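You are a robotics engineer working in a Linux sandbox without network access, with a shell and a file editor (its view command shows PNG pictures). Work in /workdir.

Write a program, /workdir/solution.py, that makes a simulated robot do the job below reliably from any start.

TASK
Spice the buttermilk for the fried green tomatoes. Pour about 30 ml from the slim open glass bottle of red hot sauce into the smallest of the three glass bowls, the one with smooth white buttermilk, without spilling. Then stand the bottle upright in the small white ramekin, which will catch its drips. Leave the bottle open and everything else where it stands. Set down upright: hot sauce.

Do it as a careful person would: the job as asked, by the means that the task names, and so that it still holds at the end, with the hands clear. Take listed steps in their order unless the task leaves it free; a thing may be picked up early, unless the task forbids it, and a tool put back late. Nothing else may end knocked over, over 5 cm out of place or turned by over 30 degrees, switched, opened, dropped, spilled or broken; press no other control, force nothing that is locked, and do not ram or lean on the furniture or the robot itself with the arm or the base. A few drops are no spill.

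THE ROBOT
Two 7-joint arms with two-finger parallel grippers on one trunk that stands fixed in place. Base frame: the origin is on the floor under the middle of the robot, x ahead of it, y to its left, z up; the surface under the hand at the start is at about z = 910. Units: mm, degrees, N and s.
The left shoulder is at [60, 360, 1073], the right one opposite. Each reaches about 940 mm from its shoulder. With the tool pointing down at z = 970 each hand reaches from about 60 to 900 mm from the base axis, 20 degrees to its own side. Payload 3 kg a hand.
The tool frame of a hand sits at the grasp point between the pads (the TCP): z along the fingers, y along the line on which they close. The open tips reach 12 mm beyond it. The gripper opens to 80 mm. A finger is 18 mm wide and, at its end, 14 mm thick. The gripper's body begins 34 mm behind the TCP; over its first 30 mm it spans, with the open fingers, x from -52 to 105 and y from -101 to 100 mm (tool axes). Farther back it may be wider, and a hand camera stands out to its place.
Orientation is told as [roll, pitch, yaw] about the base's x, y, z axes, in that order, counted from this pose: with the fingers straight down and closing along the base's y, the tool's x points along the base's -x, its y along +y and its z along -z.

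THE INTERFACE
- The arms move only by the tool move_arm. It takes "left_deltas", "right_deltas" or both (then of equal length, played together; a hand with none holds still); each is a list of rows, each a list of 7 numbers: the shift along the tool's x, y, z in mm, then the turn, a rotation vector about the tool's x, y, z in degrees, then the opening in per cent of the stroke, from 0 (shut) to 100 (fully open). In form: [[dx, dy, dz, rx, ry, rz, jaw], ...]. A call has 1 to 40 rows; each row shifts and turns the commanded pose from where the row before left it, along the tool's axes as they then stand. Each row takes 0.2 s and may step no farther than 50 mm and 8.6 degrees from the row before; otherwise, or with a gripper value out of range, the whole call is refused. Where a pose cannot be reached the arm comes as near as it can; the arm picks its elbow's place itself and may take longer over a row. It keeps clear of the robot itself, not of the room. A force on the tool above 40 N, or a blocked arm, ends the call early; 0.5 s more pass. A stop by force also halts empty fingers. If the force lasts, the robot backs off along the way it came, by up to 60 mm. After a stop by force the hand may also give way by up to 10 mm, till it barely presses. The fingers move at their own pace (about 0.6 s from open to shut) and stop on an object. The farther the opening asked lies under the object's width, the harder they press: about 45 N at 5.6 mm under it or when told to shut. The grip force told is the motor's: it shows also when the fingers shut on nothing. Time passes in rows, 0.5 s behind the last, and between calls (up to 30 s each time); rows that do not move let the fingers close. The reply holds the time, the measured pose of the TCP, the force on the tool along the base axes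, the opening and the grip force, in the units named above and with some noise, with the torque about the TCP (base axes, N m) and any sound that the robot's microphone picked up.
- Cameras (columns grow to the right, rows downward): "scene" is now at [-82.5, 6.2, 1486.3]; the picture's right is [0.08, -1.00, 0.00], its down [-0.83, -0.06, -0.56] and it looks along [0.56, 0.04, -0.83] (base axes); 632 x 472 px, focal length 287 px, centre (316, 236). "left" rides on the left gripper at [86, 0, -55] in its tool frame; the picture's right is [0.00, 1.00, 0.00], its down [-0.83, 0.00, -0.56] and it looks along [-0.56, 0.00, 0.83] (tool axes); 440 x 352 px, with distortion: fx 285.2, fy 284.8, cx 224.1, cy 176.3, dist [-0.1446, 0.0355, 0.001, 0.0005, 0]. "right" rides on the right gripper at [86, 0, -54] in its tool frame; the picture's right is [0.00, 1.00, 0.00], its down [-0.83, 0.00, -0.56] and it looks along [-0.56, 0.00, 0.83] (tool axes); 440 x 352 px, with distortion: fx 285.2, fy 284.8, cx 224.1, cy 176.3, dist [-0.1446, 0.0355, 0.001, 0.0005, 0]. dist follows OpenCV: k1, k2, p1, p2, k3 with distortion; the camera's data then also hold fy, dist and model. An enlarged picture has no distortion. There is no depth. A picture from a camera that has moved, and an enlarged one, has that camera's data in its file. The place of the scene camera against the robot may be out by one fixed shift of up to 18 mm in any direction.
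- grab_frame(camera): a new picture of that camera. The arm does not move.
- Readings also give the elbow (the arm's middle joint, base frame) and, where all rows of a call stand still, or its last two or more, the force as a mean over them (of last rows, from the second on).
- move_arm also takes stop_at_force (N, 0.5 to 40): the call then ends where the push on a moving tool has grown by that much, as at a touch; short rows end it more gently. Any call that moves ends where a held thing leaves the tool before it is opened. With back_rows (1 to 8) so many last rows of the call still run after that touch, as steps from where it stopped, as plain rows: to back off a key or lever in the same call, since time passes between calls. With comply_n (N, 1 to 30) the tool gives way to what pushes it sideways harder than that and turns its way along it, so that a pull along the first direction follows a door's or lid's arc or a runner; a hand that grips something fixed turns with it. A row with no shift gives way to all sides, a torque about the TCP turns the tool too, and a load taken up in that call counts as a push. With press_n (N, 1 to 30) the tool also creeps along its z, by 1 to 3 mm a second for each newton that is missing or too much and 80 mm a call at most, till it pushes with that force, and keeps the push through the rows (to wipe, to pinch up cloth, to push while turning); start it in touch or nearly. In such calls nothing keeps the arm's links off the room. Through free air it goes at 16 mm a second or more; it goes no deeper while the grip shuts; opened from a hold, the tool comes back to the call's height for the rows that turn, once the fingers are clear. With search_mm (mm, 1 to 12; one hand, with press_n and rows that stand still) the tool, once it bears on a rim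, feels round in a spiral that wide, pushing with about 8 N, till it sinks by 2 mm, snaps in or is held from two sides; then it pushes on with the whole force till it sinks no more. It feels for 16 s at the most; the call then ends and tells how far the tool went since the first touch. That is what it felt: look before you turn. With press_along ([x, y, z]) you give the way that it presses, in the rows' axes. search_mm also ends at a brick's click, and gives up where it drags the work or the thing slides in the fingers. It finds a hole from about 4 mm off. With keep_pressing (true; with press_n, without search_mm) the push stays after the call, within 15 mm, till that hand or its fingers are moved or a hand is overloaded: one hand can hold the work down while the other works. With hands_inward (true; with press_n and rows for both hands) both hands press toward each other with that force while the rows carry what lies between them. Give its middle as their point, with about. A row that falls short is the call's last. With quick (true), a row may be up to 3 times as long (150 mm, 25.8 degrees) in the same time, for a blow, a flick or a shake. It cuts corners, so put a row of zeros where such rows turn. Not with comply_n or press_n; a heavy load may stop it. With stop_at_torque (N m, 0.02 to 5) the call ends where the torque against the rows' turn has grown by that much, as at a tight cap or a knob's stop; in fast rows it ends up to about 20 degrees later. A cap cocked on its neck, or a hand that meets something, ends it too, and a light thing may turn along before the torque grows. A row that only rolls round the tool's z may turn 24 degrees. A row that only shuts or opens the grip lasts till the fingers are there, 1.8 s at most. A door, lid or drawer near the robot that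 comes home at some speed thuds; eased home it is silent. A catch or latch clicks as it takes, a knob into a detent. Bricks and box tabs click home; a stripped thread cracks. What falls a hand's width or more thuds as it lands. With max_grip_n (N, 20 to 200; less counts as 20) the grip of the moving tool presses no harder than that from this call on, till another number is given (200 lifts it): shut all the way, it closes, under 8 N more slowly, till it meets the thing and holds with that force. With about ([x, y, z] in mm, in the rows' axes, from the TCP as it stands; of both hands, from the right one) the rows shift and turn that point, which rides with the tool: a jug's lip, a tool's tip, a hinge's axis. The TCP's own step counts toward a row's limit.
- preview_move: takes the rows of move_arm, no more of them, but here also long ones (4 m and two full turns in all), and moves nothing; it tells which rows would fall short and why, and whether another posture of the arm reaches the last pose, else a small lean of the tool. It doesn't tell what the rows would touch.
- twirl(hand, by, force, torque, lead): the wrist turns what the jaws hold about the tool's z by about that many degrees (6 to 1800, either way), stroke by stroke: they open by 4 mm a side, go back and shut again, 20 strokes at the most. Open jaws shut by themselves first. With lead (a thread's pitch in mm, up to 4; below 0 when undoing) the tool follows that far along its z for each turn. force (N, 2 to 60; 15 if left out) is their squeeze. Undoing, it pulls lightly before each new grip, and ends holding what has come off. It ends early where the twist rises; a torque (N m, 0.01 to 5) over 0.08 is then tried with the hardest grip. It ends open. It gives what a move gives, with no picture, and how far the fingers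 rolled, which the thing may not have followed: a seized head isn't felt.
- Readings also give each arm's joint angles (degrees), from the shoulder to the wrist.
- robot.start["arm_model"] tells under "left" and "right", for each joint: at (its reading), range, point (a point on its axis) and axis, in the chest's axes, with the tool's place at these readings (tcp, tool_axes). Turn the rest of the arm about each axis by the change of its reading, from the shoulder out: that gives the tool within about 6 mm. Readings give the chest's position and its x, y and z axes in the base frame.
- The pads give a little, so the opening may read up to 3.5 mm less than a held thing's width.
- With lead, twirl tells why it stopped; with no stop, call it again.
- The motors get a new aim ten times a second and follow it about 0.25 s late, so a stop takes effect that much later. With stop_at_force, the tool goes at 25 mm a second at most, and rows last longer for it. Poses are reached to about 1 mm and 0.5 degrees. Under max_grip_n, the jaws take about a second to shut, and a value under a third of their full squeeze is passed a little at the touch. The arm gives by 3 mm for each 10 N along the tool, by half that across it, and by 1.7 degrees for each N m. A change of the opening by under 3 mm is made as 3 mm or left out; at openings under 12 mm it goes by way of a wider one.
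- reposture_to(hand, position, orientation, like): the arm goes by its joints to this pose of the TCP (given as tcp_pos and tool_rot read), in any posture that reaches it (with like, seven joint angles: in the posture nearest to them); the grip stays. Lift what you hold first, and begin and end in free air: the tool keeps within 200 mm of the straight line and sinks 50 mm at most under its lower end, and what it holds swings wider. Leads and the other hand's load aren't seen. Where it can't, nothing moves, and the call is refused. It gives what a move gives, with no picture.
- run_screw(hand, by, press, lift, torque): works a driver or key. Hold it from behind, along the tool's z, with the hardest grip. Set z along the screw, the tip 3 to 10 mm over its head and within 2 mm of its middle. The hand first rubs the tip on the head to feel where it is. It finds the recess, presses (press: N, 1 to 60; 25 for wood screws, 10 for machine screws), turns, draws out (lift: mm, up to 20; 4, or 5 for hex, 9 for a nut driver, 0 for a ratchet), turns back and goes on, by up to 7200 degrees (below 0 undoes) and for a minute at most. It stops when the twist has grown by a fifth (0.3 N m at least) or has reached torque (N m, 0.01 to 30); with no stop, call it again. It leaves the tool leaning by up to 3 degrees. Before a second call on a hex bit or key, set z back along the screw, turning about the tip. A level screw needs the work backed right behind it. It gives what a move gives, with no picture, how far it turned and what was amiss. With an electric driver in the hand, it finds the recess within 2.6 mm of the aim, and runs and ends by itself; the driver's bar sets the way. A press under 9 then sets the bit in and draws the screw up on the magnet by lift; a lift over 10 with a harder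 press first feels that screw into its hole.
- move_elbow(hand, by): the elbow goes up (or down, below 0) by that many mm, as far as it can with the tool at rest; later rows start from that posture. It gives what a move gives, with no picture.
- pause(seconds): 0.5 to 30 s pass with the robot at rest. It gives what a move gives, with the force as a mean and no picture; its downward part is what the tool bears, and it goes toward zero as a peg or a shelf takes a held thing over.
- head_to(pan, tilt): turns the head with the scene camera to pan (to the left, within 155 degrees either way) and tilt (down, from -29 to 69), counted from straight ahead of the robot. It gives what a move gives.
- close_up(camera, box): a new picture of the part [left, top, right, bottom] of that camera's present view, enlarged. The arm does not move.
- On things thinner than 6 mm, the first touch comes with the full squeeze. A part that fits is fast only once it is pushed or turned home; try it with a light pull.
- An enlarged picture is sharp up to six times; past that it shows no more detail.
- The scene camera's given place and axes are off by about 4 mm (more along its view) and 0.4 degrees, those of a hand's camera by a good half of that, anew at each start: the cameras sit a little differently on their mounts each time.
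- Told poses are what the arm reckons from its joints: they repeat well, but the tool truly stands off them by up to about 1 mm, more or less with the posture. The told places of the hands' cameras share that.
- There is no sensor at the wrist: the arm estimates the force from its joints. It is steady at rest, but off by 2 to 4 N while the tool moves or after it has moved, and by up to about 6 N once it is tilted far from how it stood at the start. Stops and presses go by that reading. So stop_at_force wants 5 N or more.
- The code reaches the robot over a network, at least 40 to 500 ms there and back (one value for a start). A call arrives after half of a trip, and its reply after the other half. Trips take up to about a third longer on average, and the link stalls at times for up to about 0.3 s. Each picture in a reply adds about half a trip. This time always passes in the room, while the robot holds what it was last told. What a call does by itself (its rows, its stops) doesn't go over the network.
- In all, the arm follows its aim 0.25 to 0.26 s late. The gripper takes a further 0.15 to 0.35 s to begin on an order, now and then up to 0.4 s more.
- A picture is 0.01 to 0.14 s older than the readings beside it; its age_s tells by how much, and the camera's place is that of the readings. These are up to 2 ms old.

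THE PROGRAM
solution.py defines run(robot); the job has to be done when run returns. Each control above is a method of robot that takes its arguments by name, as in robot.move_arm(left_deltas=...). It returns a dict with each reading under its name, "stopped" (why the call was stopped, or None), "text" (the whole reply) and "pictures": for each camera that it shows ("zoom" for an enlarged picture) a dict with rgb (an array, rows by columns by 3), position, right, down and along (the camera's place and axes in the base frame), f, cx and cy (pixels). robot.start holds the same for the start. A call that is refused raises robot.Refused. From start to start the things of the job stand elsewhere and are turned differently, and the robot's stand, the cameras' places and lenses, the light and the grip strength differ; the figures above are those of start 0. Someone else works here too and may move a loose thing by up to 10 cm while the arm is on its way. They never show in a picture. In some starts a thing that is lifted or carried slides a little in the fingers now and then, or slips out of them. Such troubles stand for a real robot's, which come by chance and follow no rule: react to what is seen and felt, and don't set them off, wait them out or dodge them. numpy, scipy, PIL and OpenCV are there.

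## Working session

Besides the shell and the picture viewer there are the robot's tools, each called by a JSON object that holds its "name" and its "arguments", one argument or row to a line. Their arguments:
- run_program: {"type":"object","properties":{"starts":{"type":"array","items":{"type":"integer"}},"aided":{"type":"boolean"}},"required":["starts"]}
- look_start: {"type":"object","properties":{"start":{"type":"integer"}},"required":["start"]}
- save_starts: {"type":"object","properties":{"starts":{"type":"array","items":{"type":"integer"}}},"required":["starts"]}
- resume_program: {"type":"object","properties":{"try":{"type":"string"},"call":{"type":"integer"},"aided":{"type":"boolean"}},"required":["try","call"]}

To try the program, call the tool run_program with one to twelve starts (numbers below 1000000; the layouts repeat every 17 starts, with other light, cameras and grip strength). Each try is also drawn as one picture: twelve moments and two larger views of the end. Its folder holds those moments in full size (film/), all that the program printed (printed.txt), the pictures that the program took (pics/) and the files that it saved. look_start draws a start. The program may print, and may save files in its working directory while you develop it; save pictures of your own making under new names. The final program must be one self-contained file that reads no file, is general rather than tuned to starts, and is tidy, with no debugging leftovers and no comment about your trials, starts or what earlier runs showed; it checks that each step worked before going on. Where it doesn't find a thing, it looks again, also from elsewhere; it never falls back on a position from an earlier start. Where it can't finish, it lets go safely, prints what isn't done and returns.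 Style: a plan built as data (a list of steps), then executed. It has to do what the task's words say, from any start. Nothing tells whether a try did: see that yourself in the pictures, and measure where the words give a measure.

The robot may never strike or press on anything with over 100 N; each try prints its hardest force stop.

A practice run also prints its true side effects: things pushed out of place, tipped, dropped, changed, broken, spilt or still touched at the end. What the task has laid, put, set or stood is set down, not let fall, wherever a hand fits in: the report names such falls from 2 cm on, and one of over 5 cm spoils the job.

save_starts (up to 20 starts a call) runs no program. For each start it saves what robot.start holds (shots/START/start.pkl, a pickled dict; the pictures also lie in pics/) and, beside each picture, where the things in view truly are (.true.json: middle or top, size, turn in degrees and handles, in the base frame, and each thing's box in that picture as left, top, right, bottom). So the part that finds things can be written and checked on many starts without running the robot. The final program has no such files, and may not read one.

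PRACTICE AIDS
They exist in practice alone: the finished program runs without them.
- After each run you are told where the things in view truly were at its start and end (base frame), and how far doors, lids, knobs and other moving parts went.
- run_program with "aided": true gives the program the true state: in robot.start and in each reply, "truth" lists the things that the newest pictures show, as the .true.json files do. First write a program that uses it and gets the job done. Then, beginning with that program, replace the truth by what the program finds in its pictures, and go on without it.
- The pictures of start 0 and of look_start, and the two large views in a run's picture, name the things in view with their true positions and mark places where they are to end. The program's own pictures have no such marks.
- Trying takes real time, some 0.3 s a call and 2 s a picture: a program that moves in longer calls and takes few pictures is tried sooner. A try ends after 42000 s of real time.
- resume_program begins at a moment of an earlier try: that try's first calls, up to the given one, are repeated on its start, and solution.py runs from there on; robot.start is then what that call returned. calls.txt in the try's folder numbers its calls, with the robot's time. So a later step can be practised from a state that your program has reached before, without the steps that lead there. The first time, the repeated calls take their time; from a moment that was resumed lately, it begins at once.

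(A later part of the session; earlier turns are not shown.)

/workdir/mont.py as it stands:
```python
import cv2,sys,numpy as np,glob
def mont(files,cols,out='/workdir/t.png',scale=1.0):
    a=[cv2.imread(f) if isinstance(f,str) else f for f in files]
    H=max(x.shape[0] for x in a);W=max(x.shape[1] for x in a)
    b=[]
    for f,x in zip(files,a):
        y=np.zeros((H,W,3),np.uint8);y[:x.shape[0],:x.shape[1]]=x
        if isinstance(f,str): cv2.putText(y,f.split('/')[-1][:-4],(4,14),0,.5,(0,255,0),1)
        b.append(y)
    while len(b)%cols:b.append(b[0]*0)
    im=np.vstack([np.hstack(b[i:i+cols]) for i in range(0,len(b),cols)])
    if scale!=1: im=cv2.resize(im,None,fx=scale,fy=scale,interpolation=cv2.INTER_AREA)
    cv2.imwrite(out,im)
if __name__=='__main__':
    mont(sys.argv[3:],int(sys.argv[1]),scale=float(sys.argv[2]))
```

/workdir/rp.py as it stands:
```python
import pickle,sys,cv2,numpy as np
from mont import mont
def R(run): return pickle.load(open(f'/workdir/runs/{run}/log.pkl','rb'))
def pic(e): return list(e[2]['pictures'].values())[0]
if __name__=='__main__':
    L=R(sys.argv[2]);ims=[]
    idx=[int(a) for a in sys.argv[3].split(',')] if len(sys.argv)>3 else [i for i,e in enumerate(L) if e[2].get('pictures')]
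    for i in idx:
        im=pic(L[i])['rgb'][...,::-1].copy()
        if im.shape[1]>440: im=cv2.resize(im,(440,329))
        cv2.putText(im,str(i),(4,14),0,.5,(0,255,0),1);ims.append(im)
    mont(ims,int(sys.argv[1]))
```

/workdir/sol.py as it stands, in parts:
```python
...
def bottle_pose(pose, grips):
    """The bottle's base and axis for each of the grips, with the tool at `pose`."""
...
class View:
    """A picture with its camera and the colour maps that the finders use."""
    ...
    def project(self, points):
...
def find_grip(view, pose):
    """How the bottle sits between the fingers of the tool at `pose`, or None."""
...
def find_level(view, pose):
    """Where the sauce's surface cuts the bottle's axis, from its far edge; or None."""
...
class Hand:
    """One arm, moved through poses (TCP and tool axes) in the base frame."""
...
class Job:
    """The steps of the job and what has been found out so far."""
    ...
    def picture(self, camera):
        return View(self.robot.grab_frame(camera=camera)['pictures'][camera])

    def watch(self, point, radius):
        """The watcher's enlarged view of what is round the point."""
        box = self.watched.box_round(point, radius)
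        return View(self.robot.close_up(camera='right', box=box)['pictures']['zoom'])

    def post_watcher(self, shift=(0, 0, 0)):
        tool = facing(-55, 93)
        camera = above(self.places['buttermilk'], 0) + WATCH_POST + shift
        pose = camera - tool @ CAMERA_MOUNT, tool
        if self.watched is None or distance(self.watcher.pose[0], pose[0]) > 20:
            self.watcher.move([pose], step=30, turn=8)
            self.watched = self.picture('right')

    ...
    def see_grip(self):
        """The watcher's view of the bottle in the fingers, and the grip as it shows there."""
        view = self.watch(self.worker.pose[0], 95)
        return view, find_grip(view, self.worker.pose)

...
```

```bash
cd /workdir && grep -nE "measure|pour_at|stopped|find_level|close_up|pause|None" runs/010_start12/log.txt | cut -c1-150 | tail -50; echo; grep -E "measure|pour_at|stopped|find_level|close_up|pause|None" runs/010_start15/log.txt | cut -c1-150 | tail -70
```

```text
41:26 close_up {'camera': 'right', 'box': [96, 82, 286, 234]}
43:27 close_up {'camera': 'right', 'box': [146, 168, 274, 270]}
54:34 close_up {'camera': 'right', 'box': [148, 174, 272, 273]}
57:36 move_arm 60.9 left 17 [332.0, 172.3, 1078.7] [-1.0, 79.5, -161.1] w 27.7 0.0 F [-2.8, 0.4, 2.3] stopped in row 17 (left hand): the held thing le
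60:39 close_up {'camera': 'right', 'box': [96, 82, 286, 234]}
62:40 close_up {'camera': 'right', 'box': [147, 167, 275, 270]}
73:47 close_up {'camera': 'right', 'box': [147, 178, 270, 276]}
77:50 close_up {'camera': 'right', 'box': [96, 82, 286, 234]}
80:52 pause 87.3 left 0 [326.6, 73.4, 1080.6] [-1.7, 79.9, 178.5] w 39.0 35.6 F [-2.9, 2.1, 0.1] 
81:53 close_up {'camera': 'right', 'box': [168, 173, 328, 302]}
85:56 move_arm 104.5 left 31 [328.8, 180.6, 1000.4] [0.4, 79.9, -159.8] w 38.8 36.1 F [-2.9, 0.7, 4.3] stopped in row 19 (left hand): the force on the
86:57 move_arm 105.8 left 14 [328.7, 180.5, 1000.4] [0.1, 79.9, -160.1] w 38.8 35.9 F [-1.9, 0.2, 5.2] stopped in row 3 (left hand): the force on the 
89:60 close_up {'camera': 'right', 'box': [96, 82, 286, 234]}
91:61 close_up {'camera': 'right', 'box': [146, 171, 273, 272]}
102:68 close_up {'camera': 'right', 'box': [148, 177, 271, 276]}
106:71 close_up {'camera': 'right', 'box': [97, 82, 287, 234]}
109:73 pause 132.6 left 0 [326.6, 75.0, 1081.6] [-0.9, 80.1, 178.9] w 39.0 35.9 F [-2.6, 2.0, -0.9] 
110:74 close_up {'camera': 'right', 'box': [167, 175, 328, 303]}
113:76 pause 136.5 left 0 [326.4, 72.9, 1082.0] [-29.9, 66.2, 151.3] w 39.0 36.0 F [-3.8, 0.6, -2.6] 
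114:77 close_up {'camera': 'right', 'box': [168, 174, 329, 303]}
116:     find_level [] -> 89.25
117:     measure_sauce [] -> 93.74214027009852 [69.8 -2.4 -1.5] terr 0.00
119:79 close_up {'camera': 'right', 'box': [96, 82, 286, 234]}
123:     pour_at [87.31606476704685, 93.74214027009852] -> True
124:82 close_up {'camera': 'right', 'box': [96, 82, 286, 234]}
127:84 pause 157.2 left 0 [327.9, 73.9, 1081.6] [0.9, 80.1, -178.8] w 39.0 36.4 F [-3.5, 0.3, -1.6] 
128:85 close_up {'camera': 'right', 'box': [167, 174, 328, 302]}
131:87 pause 161.3 left 0 [328.3, 72.5, 1081.5] [-31.6, 66.1, 149.4] w 39.0 35.9 F [-2.0, -1.0, 0.2] 
132:88 close_up {'camera': 'right', 'box': [167, 173, 328, 302]}
134:     find_level [] -> 76.25
135:     measure_sauce [] -> 79.6128901424315 [69.4 -2.4 -1. ] terr 0.00
137:90 close_up {'camera': 'right', 'box': [96, 81, 286, 233]}
141:     pour_at [89.15989828304991, 79.6128901424315] -> True
142:93 close_up {'camera': 'right', 'box': [96, 81, 286, 233]}
145:95 pause 182.1 left 0 [327.7, 73.7, 1081.4] [1.0, 79.9, -178.8] w 39.0 36.1 F [-1.3, -1.4, -0.9] 
146:96 close_up {'camera': 'right', 'box': [167, 174, 328, 302]}
149:98 pause 186.2 left 0 [327.5, 73.6, 1081.9] [-31.2, 66.2, 149.9] w 39.0 36.0 F [-1.4, -0.9, 0.7] 
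150:99 close_up {'camera': 'right', 'box': [167, 174, 328, 303]}
152:     find_level [] -> None
154:101 pause 189.8 left 0 [327.8, 73.6, 1081.1] [-35.4, 58.5, 146.1] w 39.0 36.2 F [-3.6, -1.5, -0.9] 
155:102 close_up {'camera': 'right', 'box': [167, 173, 328, 302]}
157:     find_level [] -> None
159:104 pause 193.7 left 0 [328.1, 14.3, 1082.0] [-25.8, 71.8, 155.1] w 39.0 35.9 F [-4.4, 0.4, -1.2] 
160:105 close_up {'camera': 'right', 'box': [187, 145, 361, 284]}
162:     find_level [] -> None
164:107 pause 197.5 left 0 [327.5, 13.3, 1082.1] [-33.4, 62.6, 147.5] w 39.0 36.2 F [-2.7, -0.3, -0.1] 
165:108 close_up {'camera': 'right', 'box': [188, 144, 362, 284]}
167:     find_level [] -> None
170:111 move_arm 218.0 left 31 [327.0, 178.5, 979.5] [-0.6, 80.4, -160.4] w 39.0 36.6 F [-2.7, -1.9, 3.0] stopped in row 30 (left hand): the force on 
171:112 move_arm 219.3 left 6 [327.0, 178.6, 979.4] [-0.6, 80.3, -160.4] w 39.0 36.1 F [-4.0, -2.3, 4.1] stopped in row 2 (left hand): the force on th

4 close_up {'camera': 'right', 'box': [87, 81, 277, 233]}
7 close_up {'camera': 'right', 'box': [47, 164, 194, 282]}
9 close_up {'camera': 'right', 'box': [212, 46, 375, 176]}
11 close_up {'camera': 'right', 'box': [138, 168, 265, 270]}
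13 close_up {'camera': 'right', 'box': [89, 82, 279, 233]}
14 close_up {'camera': 'right', 'box': [138, 167, 265, 269]}
21 close_up {'camera': 'right', 'box': [137, 174, 261, 273]}
24 close_up {'camera': 'right', 'box': [90, 80, 280, 232]}
26 pause 31.1 left 0 [272.5, -30.6, 1081.5] [-1.6, 80.0, 178.3] w 38.9 42.1 F [1.8, 2.3, -0.5] 
27 close_up {'camera': 'right', 'box': [160, 172, 322, 302]}
29 pause 34.3 left 0 [272.8, -31.0, 1083.9] [-32.0, 66.4, 148.9] w 38.9 41.3 F [2.4, 2.6, -0.2] 
30 close_up {'camera': 'right', 'box': [160, 173, 323, 303]}
     find_level [] -> 91.5
     measure_sauce [] -> 96.18758740757936 [71.9 -2.2 -1.5] terr 0.00
32 close_up {'camera': 'right', 'box': [90, 80, 280, 232]}
     pour_at [87.03107664566083, 96.18758740757936] -> True
35 close_up {'camera': 'right', 'box': [90, 80, 280, 232]}
37 pause 53.0 left 0 [272.2, -31.1, 1083.7] [-1.4, 80.1, 178.5] w 38.9 41.3 F [1.9, 1.9, 0.2] 
38 close_up {'camera': 'right', 'box': [160, 173, 323, 303]}
40 pause 56.1 left 0 [272.9, -30.6, 1084.2] [-32.5, 66.5, 148.6] w 38.9 41.9 F [1.6, 1.6, 1.1] 
41 close_up {'camera': 'right', 'box': [160, 173, 323, 303]}
     find_level [] -> 78.75
     measure_sauce [] -> 82.3300536285213 [71.9 -2.2 -1.2] terr 0.00
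43 close_up {'camera': 'right', 'box': [90, 80, 280, 232]}
     pour_at [88.91382120611198, 82.3300536285213] -> True
46 close_up {'camera': 'right', 'box': [90, 80, 280, 232]}
48 pause 74.9 left 0 [272.7, -29.3, 1083.1] [-1.8, 79.9, 178.1] w 38.9 42.7 F [3.8, 1.0, 0.7] 
49 close_up {'camera': 'right', 'box': [160, 173, 322, 303]}
51 pause 78.0 left 0 [272.4, -29.2, 1083.7] [-32.4, 66.7, 148.8] w 38.9 42.1 F [3.4, 1.3, 1.1] 
52 close_up {'camera': 'right', 'box': [160, 174, 322, 303]}
     find_level [] -> None
54 pause 81.0 left 0 [271.7, -29.6, 1084.4] [-37.5, 58.7, 144.3] w 38.9 41.6 F [3.7, 0.5, -0.8] 
55 close_up {'camera': 'right', 'box': [160, 174, 323, 304]}
     find_level [] -> None
57 pause 84.2 left 0 [273.1, -88.9, 1083.8] [-26.6, 71.9, 154.0] w 38.9 41.9 F [2.2, 2.8, 0.6] 
58 close_up {'camera': 'right', 'box': [179, 143, 355, 284]}
     find_level [] -> 115.25
     measure_sauce [] -> 118.41728507159563 [72.1 -2.4 -1.2] terr 0.72
60 close_up {'camera': 'right', 'box': [90, 81, 280, 233]}
     pour_at [95.46948630524624, 118.41728507159563] -> True
63 close_up {'camera': 'right', 'box': [90, 81, 280, 233]}
65 pause 102.9 left 0 [274.3, -27.3, 1083.9] [-0.5, 79.6, 179.7] w 38.9 41.7 F [0.8, 1.7, 1.2] 
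66 close_up {'camera': 'right', 'box': [158, 174, 320, 304]}
68 pause 106.1 left 0 [274.2, -26.9, 1084.8] [-32.4, 66.6, 148.4] w 38.9 42.5 F [2.5, 1.0, 0.1] 
69 close_up {'camera': 'right', 'box': [158, 174, 320, 304]}
     find_level [] -> None
71 pause 109.1 left 0 [273.6, -26.9, 1084.6] [-38.5, 59.3, 143.3] w 38.9 42.2 F [2.7, 2.6, 0.2] 
72 close_up {'camera': 'right', 'box': [158, 175, 320, 304]}
     find_level [] -> None
74 pause 112.3 left 0 [274.0, -86.5, 1083.9] [-26.7, 71.5, 154.2] w 38.9 41.8 F [2.2, 2.3, 1.3] 
75 close_up {'camera': 'right', 'box': [178, 144, 354, 285]}
     find_level [] -> None
77 pause 115.3 left 0 [274.0, -87.1, 1084.8] [-35.6, 62.9, 145.8] w 38.9 42.2 F [2.5, 1.8, 2.0] 
78 close_up {'camera': 'right', 'box': [178, 144, 354, 286]}
     find_level [] -> None
81 move_arm 133.6 left 31 [285.9, 75.6, 979.9] [-1.8, 80.2, -161.7] w 38.9 42.2 F [1.9, 1.9, 4.0] stopped in row 27 (left hand): the force on the tool
82 move_arm 134.7 left 6 [285.9, 75.8, 979.9] [-1.8, 80.2, -161.7] w 38.9 41.5 F [1.9, 2.4, 4.0] stopped in row 2 (left hand): the force on the tool c
```

```bash
cd /workdir && python3 rp.py 3 010_start12 77,88,96,99,102,105 && cp t.png t1.png && python3 rp.py 3 010_start15 30,41,49,52,55,58 && cp t.png t2.png
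```

```text
(no output)
```

View /workdir/t1.png

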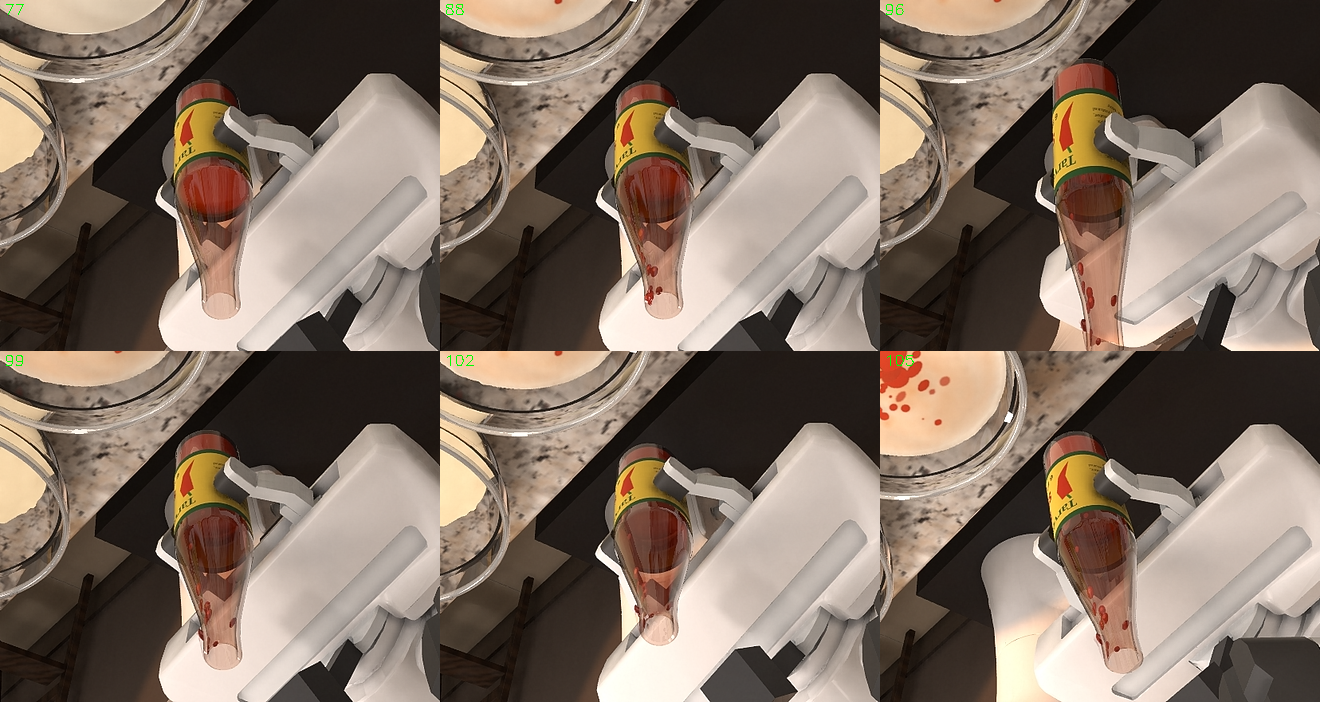

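View /workdir/t2.png

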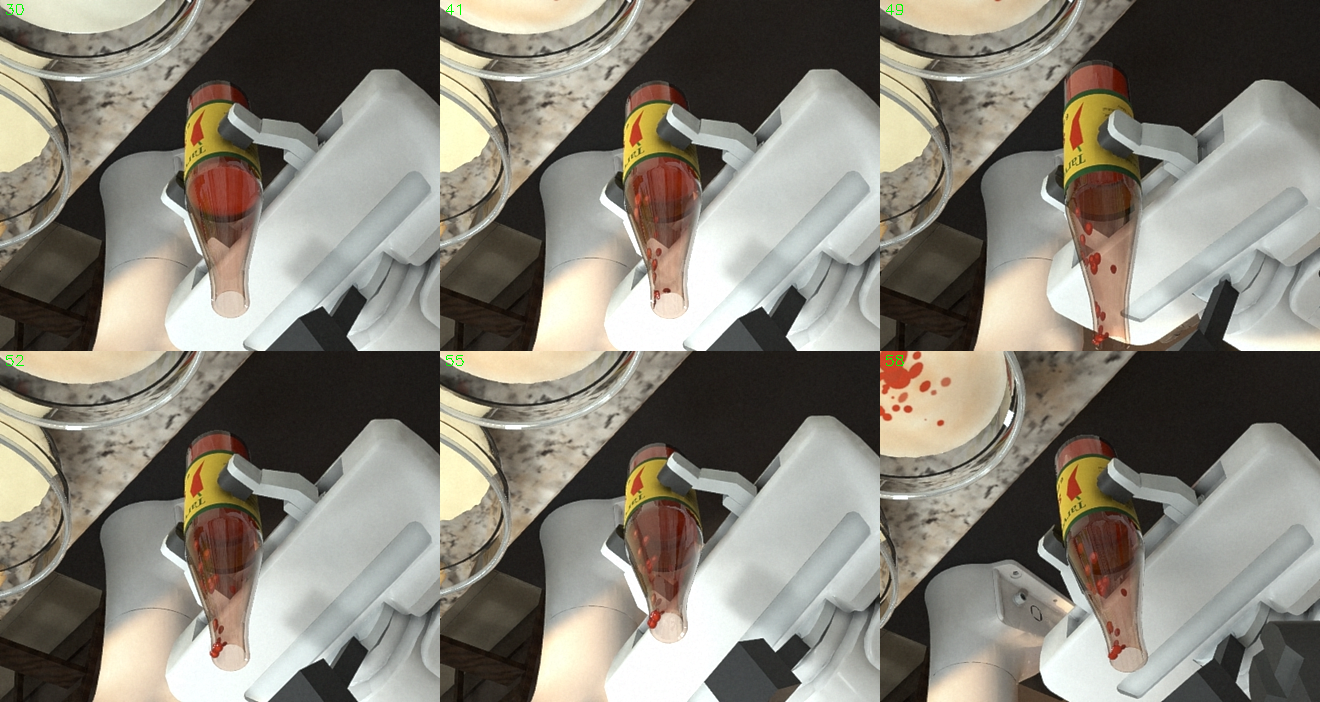

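```bash
cd /workdir && cat > t6.py <<'EOF'
import sys,cv2,numpy as np
from rp import R,pic
from sol import *
from mont import mont
def cases(run):
    L=R(run)
    for i,e in enumerate(L):
        if e[0]=='close_up' and L[i-1][0]=='pause':
            h=Hand.__new__(Hand);h.side='left';h.reading=L[i-1][2]
            yield i,View(pic(e)),h.pose,pic(e)['rgb']
if __name__=='__main__':
    ims=[]
    for run,idx in (('010_start12',(88,96,99,102)),('010_start15',(41,49,52,55))):
        for i,v,pose,rgb in cases(run):
            if i not in idx: continue
            g=find_grip(v,pose);base,axis=bottle_pose(pose,g)
            u,w=v.project(base[0]+axis[0]*92)
            u,w=int(u),int(w)
            c=rgb[w-60:w+60,u-55:u+55]
            a=cv2.resize(np.clip((c/255.)**0.6*300,0,255).astype(np.uint8)[...,::-1],None,fx=3,fy=3,interpolation=cv2.INTER_CUBIC)
            rg=(v.light[...,0]-v.light[...,1])[w-60:w+60,u-55:u+55]
            b=cv2.applyColorMap(cv2.resize(np.clip(rg*170,0,255).astype(np.uint8),None,fx=3,fy=3,interpolation=cv2.INTER_CUBIC),cv2.COLORMAP_TURBO)
            cv2.putText(a,str(i),(4,14),0,.5,(0,255,0),1)
            ims.append(np.vstack([a,b]))
    cv2.imwrite('t1.png',np.hstack(ims[:4]));cv2.imwrite('t2.png',np.hstack(ims[4:]))
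EOF
python3 t6.py
```

```text
(no output)
```

View /workdir/t1.png

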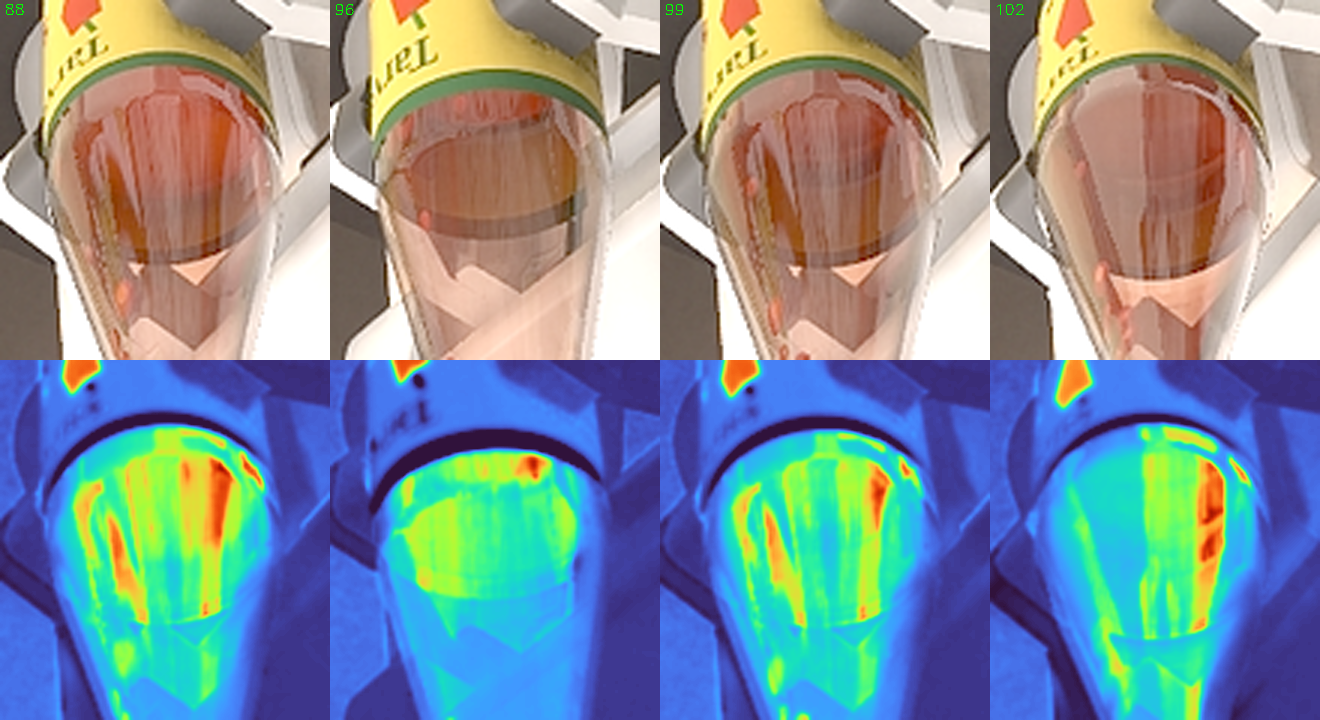

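View /workdir/t2.png

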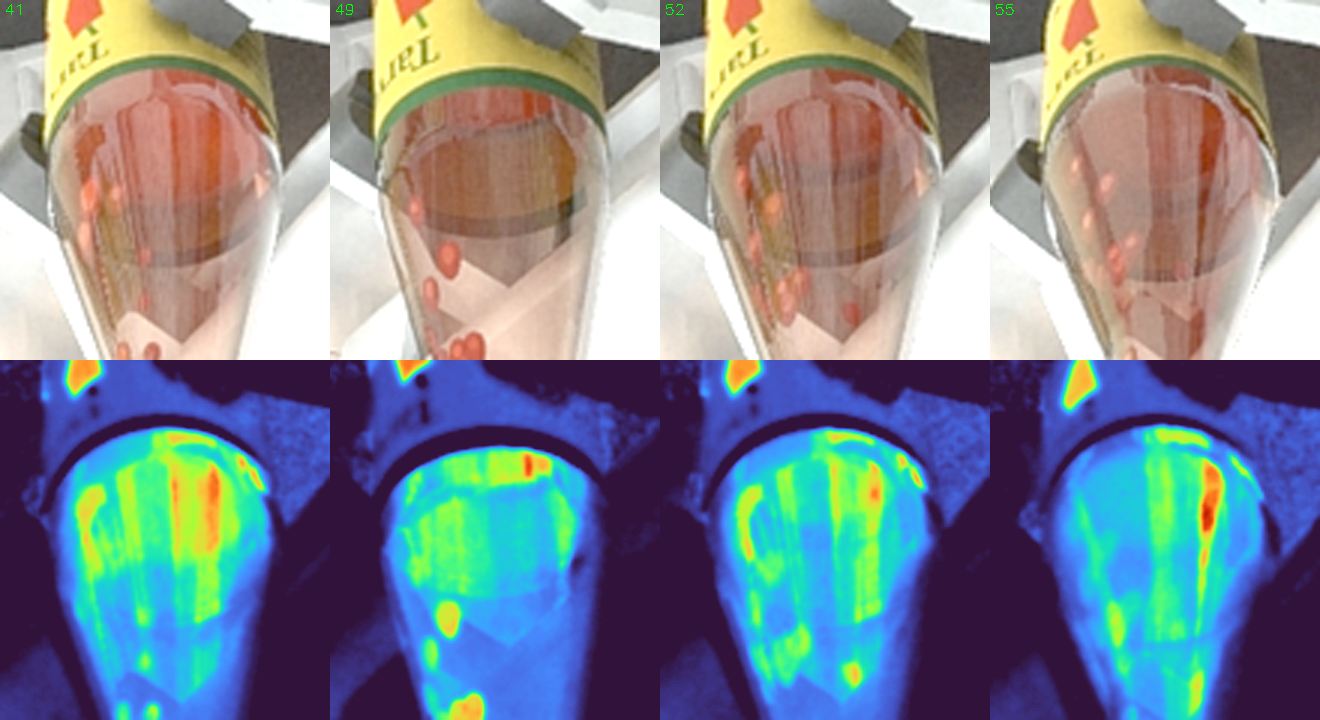

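```bash
cd /workdir && grep -B4 pour_at runs/010_start15/log.txt | cut -c1-140; grep -B4 pour_at runs/010_start12/log.txt | cut -c1-140; python3 - <<'EOF'
import cv2,numpy as np
from rp import R,pic
ims=[]
for run in ('010_start15','010_start12','010_start3'):
    L=R(run)
    for i,e in enumerate(L):
        if e[0]=='close_up' and L[i-1][0]=='move_arm' and 'left_deltas' in L[i-1][1] and abs(L[i-1][2]['left_tool_rot'][1])<20:
            im=pic(e)['rgb'][...,::-1].copy();cv2.putText(im,f'{run} {i}',(4,14),0,.5,(0,255,0),1);ims.append(im)
print(len(ims))
from mont import mont
mont(ims[:6],3)
EOF
```

```text
32 close_up {'camera': 'right', 'box': [90, 80, 280, 232]}
     find_bowl ['buttermilk'] -> [380.8 -30.8]
33 move_arm 47.0 left 39 [279.6, -30.7, 1031.8] [0.0, 1.3, -180.0] w 38.9 42.0 F [-0.5, 2.0, -2.7] 
34 move_arm 50.4 left 14 [273.3, -30.7, 1084.1] [1.7, 79.7, -178.5] w 38.9 42.0 F [2.6, 2.0, 0.2] 
     pour_at [87.03107664566083, 96.18758740757936] -> True
--
43 close_up {'camera': 'right', 'box': [90, 80, 280, 232]}
     find_bowl ['buttermilk'] -> [383.  -28.5]
44 move_arm 68.9 left 39 [278.1, -30.5, 1030.7] [0.2, -0.6, 179.8] w 38.9 42.0 F [0.9, 1.4, -3.6] 
45 move_arm 72.3 left 14 [272.6, -30.5, 1084.1] [1.2, 80.0, -178.9] w 38.9 41.6 F [4.5, 1.4, 1.0] 
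     pour_at [88.91382120611198, 82.3300536285213] -> True
--
60 close_up {'camera': 'right', 'box': [90, 81, 280, 233]}
     find_bowl ['buttermilk'] -> [383.  -28.5]
61 move_arm 97.0 left 39 [280.7, -28.8, 1037.2] [0.0, 5.4, -179.7] w 38.9 42.2 F [0.7, 0.6, -1.0] 
62 move_arm 100.4 left 14 [271.6, -29.4, 1083.3] [-0.3, 80.3, 179.4] w 38.9 41.9 F [2.5, 2.6, 1.0] 
     pour_at [95.46948630524624, 118.41728507159563] -> True
79 close_up {'camera': 'right', 'box': [96, 82, 286, 234]}
     find_bowl ['buttermilk'] -> [434.5  73.8]
80 move_arm 150.3 left 39 [331.3, 73.9, 1030.1] [-0.4, 1.1, 180.0] w 39.0 36.1 F [-0.5, 0.3, -2.1] 
81 move_arm 153.9 left 14 [326.8, 72.8, 1082.2] [0.7, 79.7, -179.5] w 39.0 36.2 F [-2.6, 1.4, 1.0] 
     pour_at [87.31606476704685, 93.74214027009852] -> True
--
90 close_up {'camera': 'right', 'box': [96, 81, 286, 233]}
     find_bowl ['buttermilk'] -> [434.5  73. ]
91 move_arm 175.2 left 39 [330.6, 73.3, 1028.0] [0.1, -0.9, -179.7] w 39.0 36.0 F [0.5, 0.8, -3.3] 
92 move_arm 178.8 left 14 [327.6, 72.8, 1081.8] [-2.0, 80.0, 177.7] w 39.0 36.2 F [-1.5, -0.2, -0.4] 
     pour_at [89.15989828304991, 79.6128901424315] -> True
7
```

View /workdir/t.png

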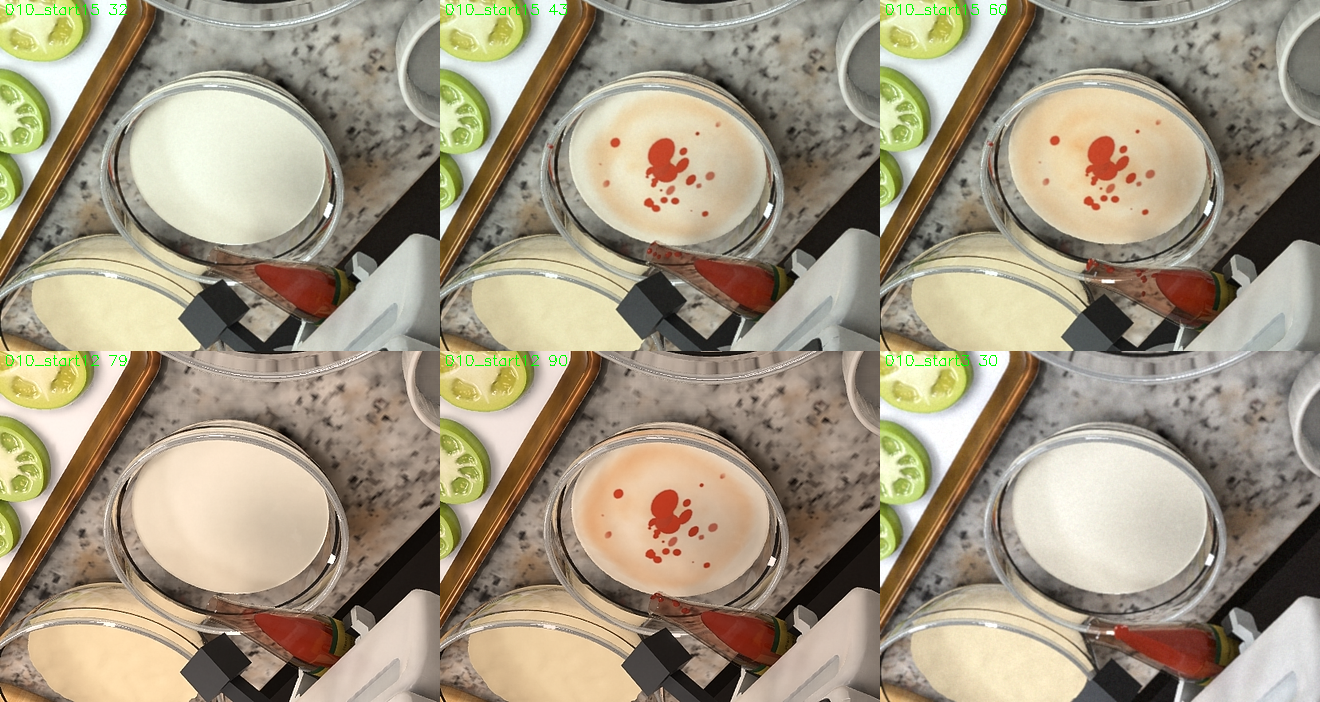

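```bash
cd /workdir && ls runs | tr '\n' ' '; echo; cat data.py lg.py | head -60; ls runs/008_start*/ | head -20
```

```text
002_start0 003_start0 004_start0 005_start0 006_start2 006_start4 007_start1 007_start3 007_start5 007_start6 007_start7 007_start8 008_start10 008_start11 008_start12 008_start13 008_start14 008_start15 008_start16 008_start20 008_start37 008_start9 009_start12 009_start9 010_start12 010_start15 010_start3 010_start6 
import glob,pickle,numpy as np
from lg import L
RUNS=sorted([r.split('/')[-1] for r in glob.glob('/workdir/runs/00[678]*')],key=lambda s:(s[:3],int(s.split('start')[1])))
_c={}
def get(run):
    if run not in _c:
        try:_c[run]=L(run)
        except Exception as e:_c[run]={}
    return _c[run]
def tr(e,name):
    for t in e['truth'] or []:
        if t['name']==name: return t
def each(*tags,runs=None):
    for r in runs or RUNS:
        d=get(r)
        for t in tags:
            if t in d: yield r[2:].replace('start',''),t,d[t]
import pickle,sys,cv2,glob
from mont import mont
def L(run):
    return {e['tag']:e for e in pickle.load(open(f'/workdir/runs/{run}/log.pkl','rb'))}
def tagged(e,s=''):
    im=e['pic']['rgb'][:,:,::-1].copy();cv2.putText(im,s+e['tag'],(4,14),0,.5,(0,255,0),1);return im
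if __name__=='__main__':
    ims=[]
    for run in sys.argv[2].split(','):
        d=L(run)
        ims+=[tagged(d[t],run[4:]+' ') for t in sys.argv[3].split(',') if t in d]
    mont(ims,int(sys.argv[1]))
runs/008_start10/:
calls.txt
film
film.png
log.pkl
log.txt
pics
printed.txt
solution.py

runs/008_start11/:
calls.txt
film
film.png
log.pkl
log.txt
pics
printed.txt
solution.py
```

```bash
cd /workdir && python3 - <<'EOF'
from lg import L
for r in ('003_start0','005_start0','006_start2','008_start12'):
    try:
        d=L(r);print(r,list(d.keys()))
    except Exception as e: print(r,e)
EOF
ls runs/004_start0/pics | head -50 | tr '\n' ' '
```

```text
003_start0 [Errno 2] No such file or directory: '/workdir/runs/003_start0/log.pkl'
005_start0 [Errno 2] No such file or directory: '/workdir/runs/005_start0/log.pkl'
006_start2 ['scene', 'sceneL', 'sceneR', 'obs0', 'pre0', 'pre1', 'pre1z', 'pre2', 'pre3', 'lift', 'obs1', 'u0_own', 'u0_ownz', 'u0_obs', 't0_own', 't0_obs', 'p0_obs', 't1_own', 't1_obs', 'u1_own', 'u1_ownz', 'u1_obs', 'p1_obs', 't2_own', 't2_obs', 'u2_own', 'u2_ownz', 'u2_obs', 'bowl', 'obs2', 'ram0', 'obs3', 'ram1', 'end_own', 'end']
008_start12 ['scene', 'sceneL', 'sceneR', 'obs0', 'obs0_bowl', 'pre1', 'pre2', 'lift', 'obs1', 'u0_obs', 'p0_obs', 'u1_obs', 'bowl', 'obs2', 'obs3', 'ram1', 'end']
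000_left.json 000_left.png 000_right.json 000_right.png 000_scene.json 000_scene.png 015_zoom.json 015_zoom.png 020_zoom.json 020_zoom.png 023_zoom.json 023_zoom.png 025_zoom.json 025_zoom.png 026_zoom.json 026_zoom.png 030_zoom.json 030_zoom.png 036_zoom.json 036_zoom.png 038_zoom.json 038_zoom.png 041_zoom.json 041_zoom.png 042_zoom.json 042_zoom.png 046_zoom.json 046_zoom.png 051_zoom.json 051_zoom.png 054_zoom.json 054_zoom.png 056_zoom.json 056_zoom.png 057_zoom.json 057_zoom.png 061_zoom.json 061_zoom.png 067_zoom.json 067_zoom.png 069_zoom.json 069_zoom.png 072_zoom.json 072_zoom.png 073_zoom.json 073_zoom.png 077_zoom.json 077_zoom.png 
```

```bash
cd /workdir && python3 lg.py 3 006_start2,006_start4 u0_own,u1_own,u2_own
```

```text
(no output)
```

View /workdir/t.png

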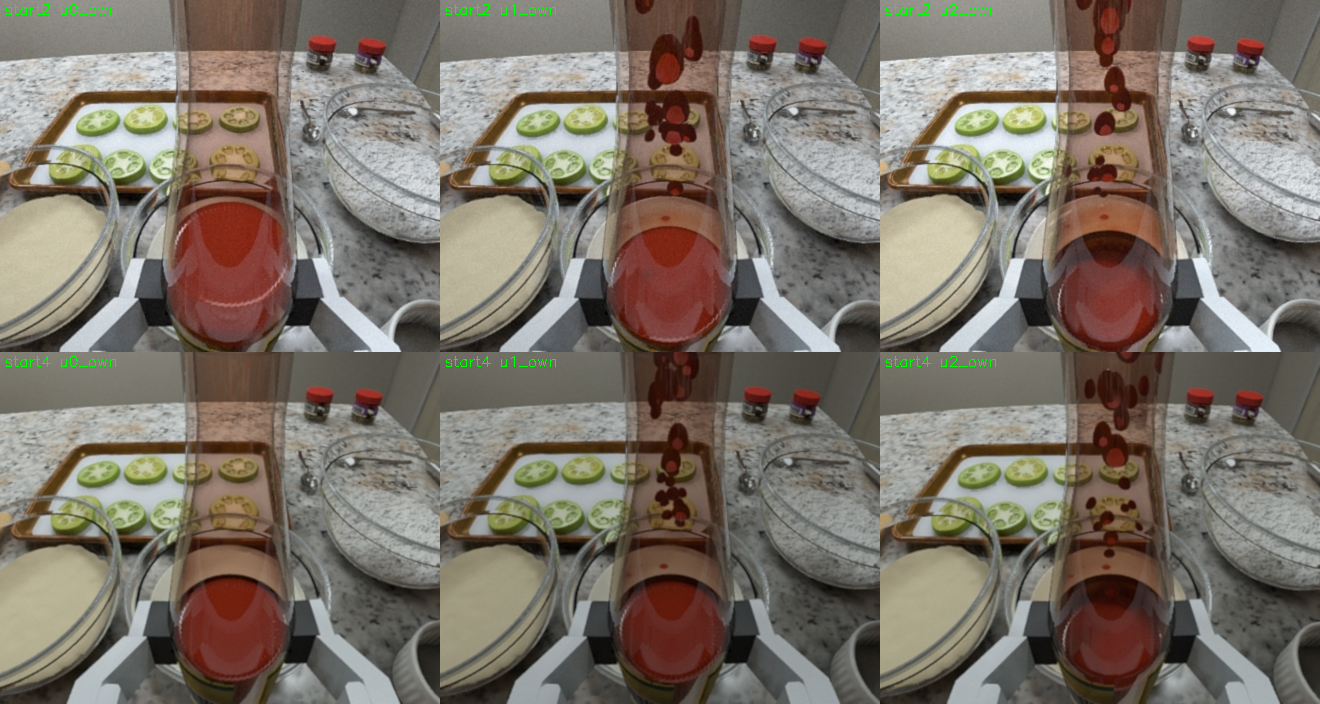

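```bash
cd /workdir && sed -n 48,52p runs/010_start15/calls.txt | cut -c1-150; sed -n 95,99p runs/010_start12/calls.txt | cut -c1-150; cat > exp1.py <<'EOF'

def run(robot):
    job=Job(robot)
    job.worker.jaw=0.0
    tcp=job.worker.pose[0]
    job.places['buttermilk']=tcp[:2]+[108,0]
    for shift in ((0,0,0),(-50,60,0),(-80,100,0),(-105,130,0)):
        job.post_watcher(shift)
        job.worker.reading=robot.pause(seconds=0.5)
        view,seen=job.see_grip()
        find_level(view,bottle_pose(job.worker.pose,seen))
        job.worker.reading=robot.pause(seconds=0.5)
        view=job.watch(job.worker.pose[0],65)
    job.picture('left')
EOF
cat sol.py exp1.py dev_tail.py > solution.py
```

```text
48 73.3 s move_arm
49 74.9 s pause
50 75.0 s close_up
51 76.5 s move_arm
52 78.0 s pause
95 180.3 s move_arm
96 182.1 s pause
97 182.4 s close_up
98 184.4 s move_arm
99 186.2 s pause
```

{"name": "resume_program", "arguments": {
  "try": "010_start15",
  "call": 49
}}

```text
start 15: the program ran to its end; ended at 90 s after 25 calls; force stops 0; side effects: hot sauce is still touched; picture: runs/011_start15/film.png
truly, at the start (base frame, mm): hot sauce bottle middle [282.0, 75.0, 995.0], turned 128.0 degrees; buttermilk bowl middle [378.0, -29.0, 949.0], turned 90.0 degrees; sauce bowl middle [286.0, -191.0, 933.0], turned -21.0 degrees; green tomato slice middle [534.0, 115.0, 921.0], turned 137.0 degrees; green tomato slice middle [544.0, 191.0, 920.0], turned 90.0 degrees; crumb bowl middle [379.0, 166.0, 956.0], turned 90.0 degrees; green tomato slice middle [537.0, 43.0, 920.0], turned -176.0 degrees; baking tray middle [609.0, 76.0, 922.0], turned 88.0 degrees; paper towel middle [609.0, 77.0, 914.0], its own corners [[716.0, -102.0, 915.0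], [726.0, 250.0, 914.0], [502.0, 256.0, 914.0], [492.0, -96.0, 914.0]], 100% lying open; green tomato slice middle [650.0, 191.0, 920.0], turned -82.0 degrees; green tomato slice middle [657.0, 106.0, 920.0], turned -35.0 degrees; flour bowl middle [490.0, -250.0, 963.0], turned 90.0 degrees; green tomato slice middle [646.0, 26.0, 920.0], turned 12.0 degrees; dial thermometer middle [307.0, 459.0, 1029.0], turned -10.0 degrees; green tomato slice middle [547.0, -42.0, 920.0], turned -129.0 degrees; whisk middle [550.0, -425.0, 937.0], turned -180.0 degrees
truly, at the end (base frame, mm): hot sauce bottle middle [268.0, -30.0, 1099.0], turned 108.0 degrees; buttermilk bowl middle [378.0, -29.0, 949.0], turned 90.0 degrees; sauce bowl middle [286.0, -191.0, 933.0], turned -21.0 degrees; crumb bowl middle [379.0, 166.0, 956.0], turned 90.0 degrees; green tomato slice middle [547.0, -42.0, 920.0], turned -129.0 degrees; green tomato slice middle [537.0, 43.0, 920.0], turned -176.0 degrees; hot sauce cap middle [280.0, -310.0, 917.0], turned 90.0 degrees; flour bowl middle [490.0, -250.0, 963.0], turned 90.0 degrees; green tomato slice middle [534.0, 115.0, 921.0], turned 137.0 degrees; green tomato slice middle [544.0, 191.0, 920.0], turned 90.0 degrees; baking tray middle [609.0, 76.0, 922.0], turned 88.0 degrees; paper towel middle [609.0, 77.0, 914.0], its own corners [[716.0, -102.0, 915.0], [726.0, 250.0, 914.0], [502.0, 256.0, 914.0], [492.0, -96.0, 914.0]], 100% lying open; salt jar cap middle [292.0, -405.0, 969.0], turned 102.0 degrees; salt jar middle [292.0, -405.0, 942.0], turned 102.0 degrees; green tomato slice middle [646.0, 26.0, 920.0], turned 12.0 degrees; dial thermometer middle [307.0, 459.0, 1029.0], turned -10.0 degrees
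```

{"name": "resume_program", "arguments": {
  "try": "010_start12",
  "call": 96
}}

```text
start 12: the program ran to its end; ended at 204 s after 25 calls; force stops 0; side effects: hot sauce is still touched; picture: runs/012_start12/film.png
truly, at the start (base frame, mm): hot sauce bottle middle [332.0, 175.0, 995.0], turned 128.0 degrees; buttermilk bowl middle [428.0, 71.0, 949.0], turned 90.0 degrees; sauce bowl middle [356.0, -116.0, 933.0], turned -84.0 degrees; dial thermometer middle [357.0, 559.0, 1029.0], turned -11.0 degrees; green tomato slice middle [594.0, 290.0, 920.0], turned 90.0 degrees; flour bowl middle [540.0, -150.0, 963.0], turned 90.0 degrees; crumb bowl middle [429.0, 266.0, 956.0], turned 90.0 degrees; green tomato slice middle [700.0, 291.0, 920.0], turned -82.0 degrees; green tomato slice middle [584.0, 215.0, 921.0], turned 137.0 degrees; glass lid middle [430.0, 637.0, 1093.0], turned 71.0 degrees; salt jar cap middle [342.0, -305.0, 969.0], turned 102.0 degrees; green tomato slice middle [707.0, 206.0, 920.0], turned -35.0 degrees; baking tray middle [659.0, 176.0, 922.0], turned 88.0 degrees; paper towel middle [659.0, 177.0, 914.0], its own corners [[766.0, -2.0, 915.0], [776.0, 350.0, 914.0], [552.0, 356.0, 914.0], [542.0, 4.0, 914.0]], 100% lying open; green tomato slice middle [587.0, 143.0, 920.0], turned -176.0 degrees; hot sauce cap middle [330.0, -210.0, 917.0], turned 90.0 degrees
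truly, at the end (base frame, mm): hot sauce bottle middle [326.0, 74.0, 1097.0], turned 108.0 degrees; buttermilk bowl middle [428.0, 71.0, 949.0], turned 90.0 degrees; sauce bowl middle [356.0, -116.0, 933.0], turned -84.0 degrees; crumb bowl middle [429.0, 266.0, 956.0], turned 90.0 degrees; green tomato slice middle [587.0, 143.0, 920.0], turned -176.0 degrees; green tomato slice middle [597.0, 57.0, 920.0], turned -129.0 degrees; hot sauce cap middle [330.0, -210.0, 917.0], turned 90.0 degrees; flour bowl middle [540.0, -150.0, 963.0], turned 90.0 degrees; green tomato slice middle [584.0, 215.0, 921.0], turned 137.0 degrees; green tomato slice middle [594.0, 290.0, 920.0], turned 90.0 degrees; baking tray middle [659.0, 176.0, 922.0], turned 88.0 degrees; paper towel middle [659.0, 177.0, 914.0], its own corners [[766.0, -2.0, 915.0], [776.0, 350.0, 914.0], [552.0, 356.0, 914.0], [542.0, 4.0, 914.0]], 100% lying open; salt jar cap middle [342.0, -305.0, 969.0], turned 102.0 degrees; salt jar middle [342.0, -305.0, 942.0], turned 102.0 degrees; green tomato slice middle [696.0, 126.0, 920.0], turned 12.0 degrees; dial thermometer middle [357.0, 559.0, 1029.0], turned -11.0 degrees
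```

```bash
cd /workdir && cat runs/011_start15/log.txt | cut -c1-130; grep -E "find_" runs/012_start12/log.txt; python3 - <<'EOF'
import cv2,numpy as np
from rp import R,pic
from mont import mont
ims=[]
for run in ('011_start15','012_start12'):
    L=R(run)
    idx=[i for i,e in enumerate(L) if e[0]=='close_up'][1::2]
    for i in idx:
        im=pic(L[i])['rgb'][...,::-1].copy();cv2.putText(im,f'{run} {i}',(4,14),0,.5,(0,255,0),1);ims.append(im)
mont(ims,4)
EOF
```

```text
0 move_arm 75.7 right 1 [419.4, -206.4, 1306.5] [-0.2, -3.0, 125.0] w 79.9 0.0 F [0.2, 0.5, -0.5] 
1 grab_frame {'camera': 'right'}
2 pause 76.9 left 0 [272.7, -29.4, 1083.2] [-1.8, 79.9, 178.2] w 38.9 42.0 F [3.8, 1.1, 0.7] 
3 close_up {'camera': 'right', 'box': [157, 173, 319, 303]}
     find_grip [] -> [71.1 -4.  -1.2]
     find_level [] -> 65.5
4 pause 78.2 left 0 [272.7, -29.3, 1083.2] [-1.8, 79.9, 178.2] w 38.9 42.2 F [3.9, 1.1, 0.7] 
5 close_up {'camera': 'right', 'box': [183, 194, 294, 282]}
6 move_arm 79.5 right 3 [369.6, -146.8, 1304.8] [0.2, -2.9, 125.3] w 79.9 0.0 F [1.0, -0.5, 0.8] 
7 grab_frame {'camera': 'right'}
8 pause 80.8 left 0 [272.6, -29.3, 1083.2] [-1.8, 79.9, 178.2] w 38.9 42.0 F [4.5, 0.5, -0.1] 
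9 close_up {'camera': 'right', 'box': [140, 123, 327, 273]}
     find_grip [] -> [72.2 -3.6 -1.8]
     find_level [] -> None
10 pause 82.0 left 0 [272.6, -29.3, 1083.2] [-1.8, 79.9, 178.2] w 38.9 41.9 F [4.6, 0.5, -0.2] 
11 close_up {'camera': 'right', 'box': [169, 147, 297, 250]}
12 move_arm 83.2 right 2 [339.6, -106.5, 1305.4] [0.2, -3.0, 124.8] w 79.9 0.1 F [1.4, -0.8, -0.7] 
13 grab_frame {'camera': 'right'}
14 pause 84.4 left 0 [272.6, -29.3, 1083.2] [-1.8, 79.9, 178.2] w 38.9 41.9 F [3.9, 0.1, -0.1] 
15 close_up {'camera': 'right', 'box': [132, 84, 336, 247]}
     find_grip [] -> [71.7 -3.1 -0.5]
     find_level [] -> 65.0
16 pause 85.7 left 0 [272.6, -29.3, 1083.2] [-1.8, 79.9, 178.2] w 38.9 41.7 F [3.9, 0.1, -0.1] 
17 close_up {'camera': 'right', 'box': [164, 110, 304, 222]}
18 move_arm 86.9 right 2 [315.4, -77.7, 1306.4] [0.0, -3.3, 125.2] w 79.9 0.1 F [0.4, -0.1, 0.3] 
19 grab_frame {'camera': 'right'}
20 pause 88.2 left 0 [272.6, -29.3, 1083.2] [-1.8, 79.9, 178.2] w 38.9 42.2 F [3.5, 0.1, -0.4] 
21 close_up {'camera': 'right', 'box': [123, 48, 341, 222]}
     find_grip [] -> [72.8 -4.  -1.5]
     find_level [] -> 65.25
22 pause 89.4 left 0 [272.6, -29.3, 1083.2] [-1.8, 79.9, 178.2] w 38.9 41.4 F [3.5, 0.1, -0.4] 
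23 close_up {'camera': 'right', 'box': [158, 76, 307, 195]}
24 grab_frame {'camera': 'left'}
     find_grip [] -> [66.4  3.4 -1.2]
     find_level [] -> None
     find_grip [] -> [66.   3.6 -1.8]
     find_level [] -> None
     find_grip [] -> [64.2  3.8 -0.8]
     find_level [] -> 63.75
     find_grip [] -> [63.3  4.   1.2]
     find_level [] -> 63.0
```

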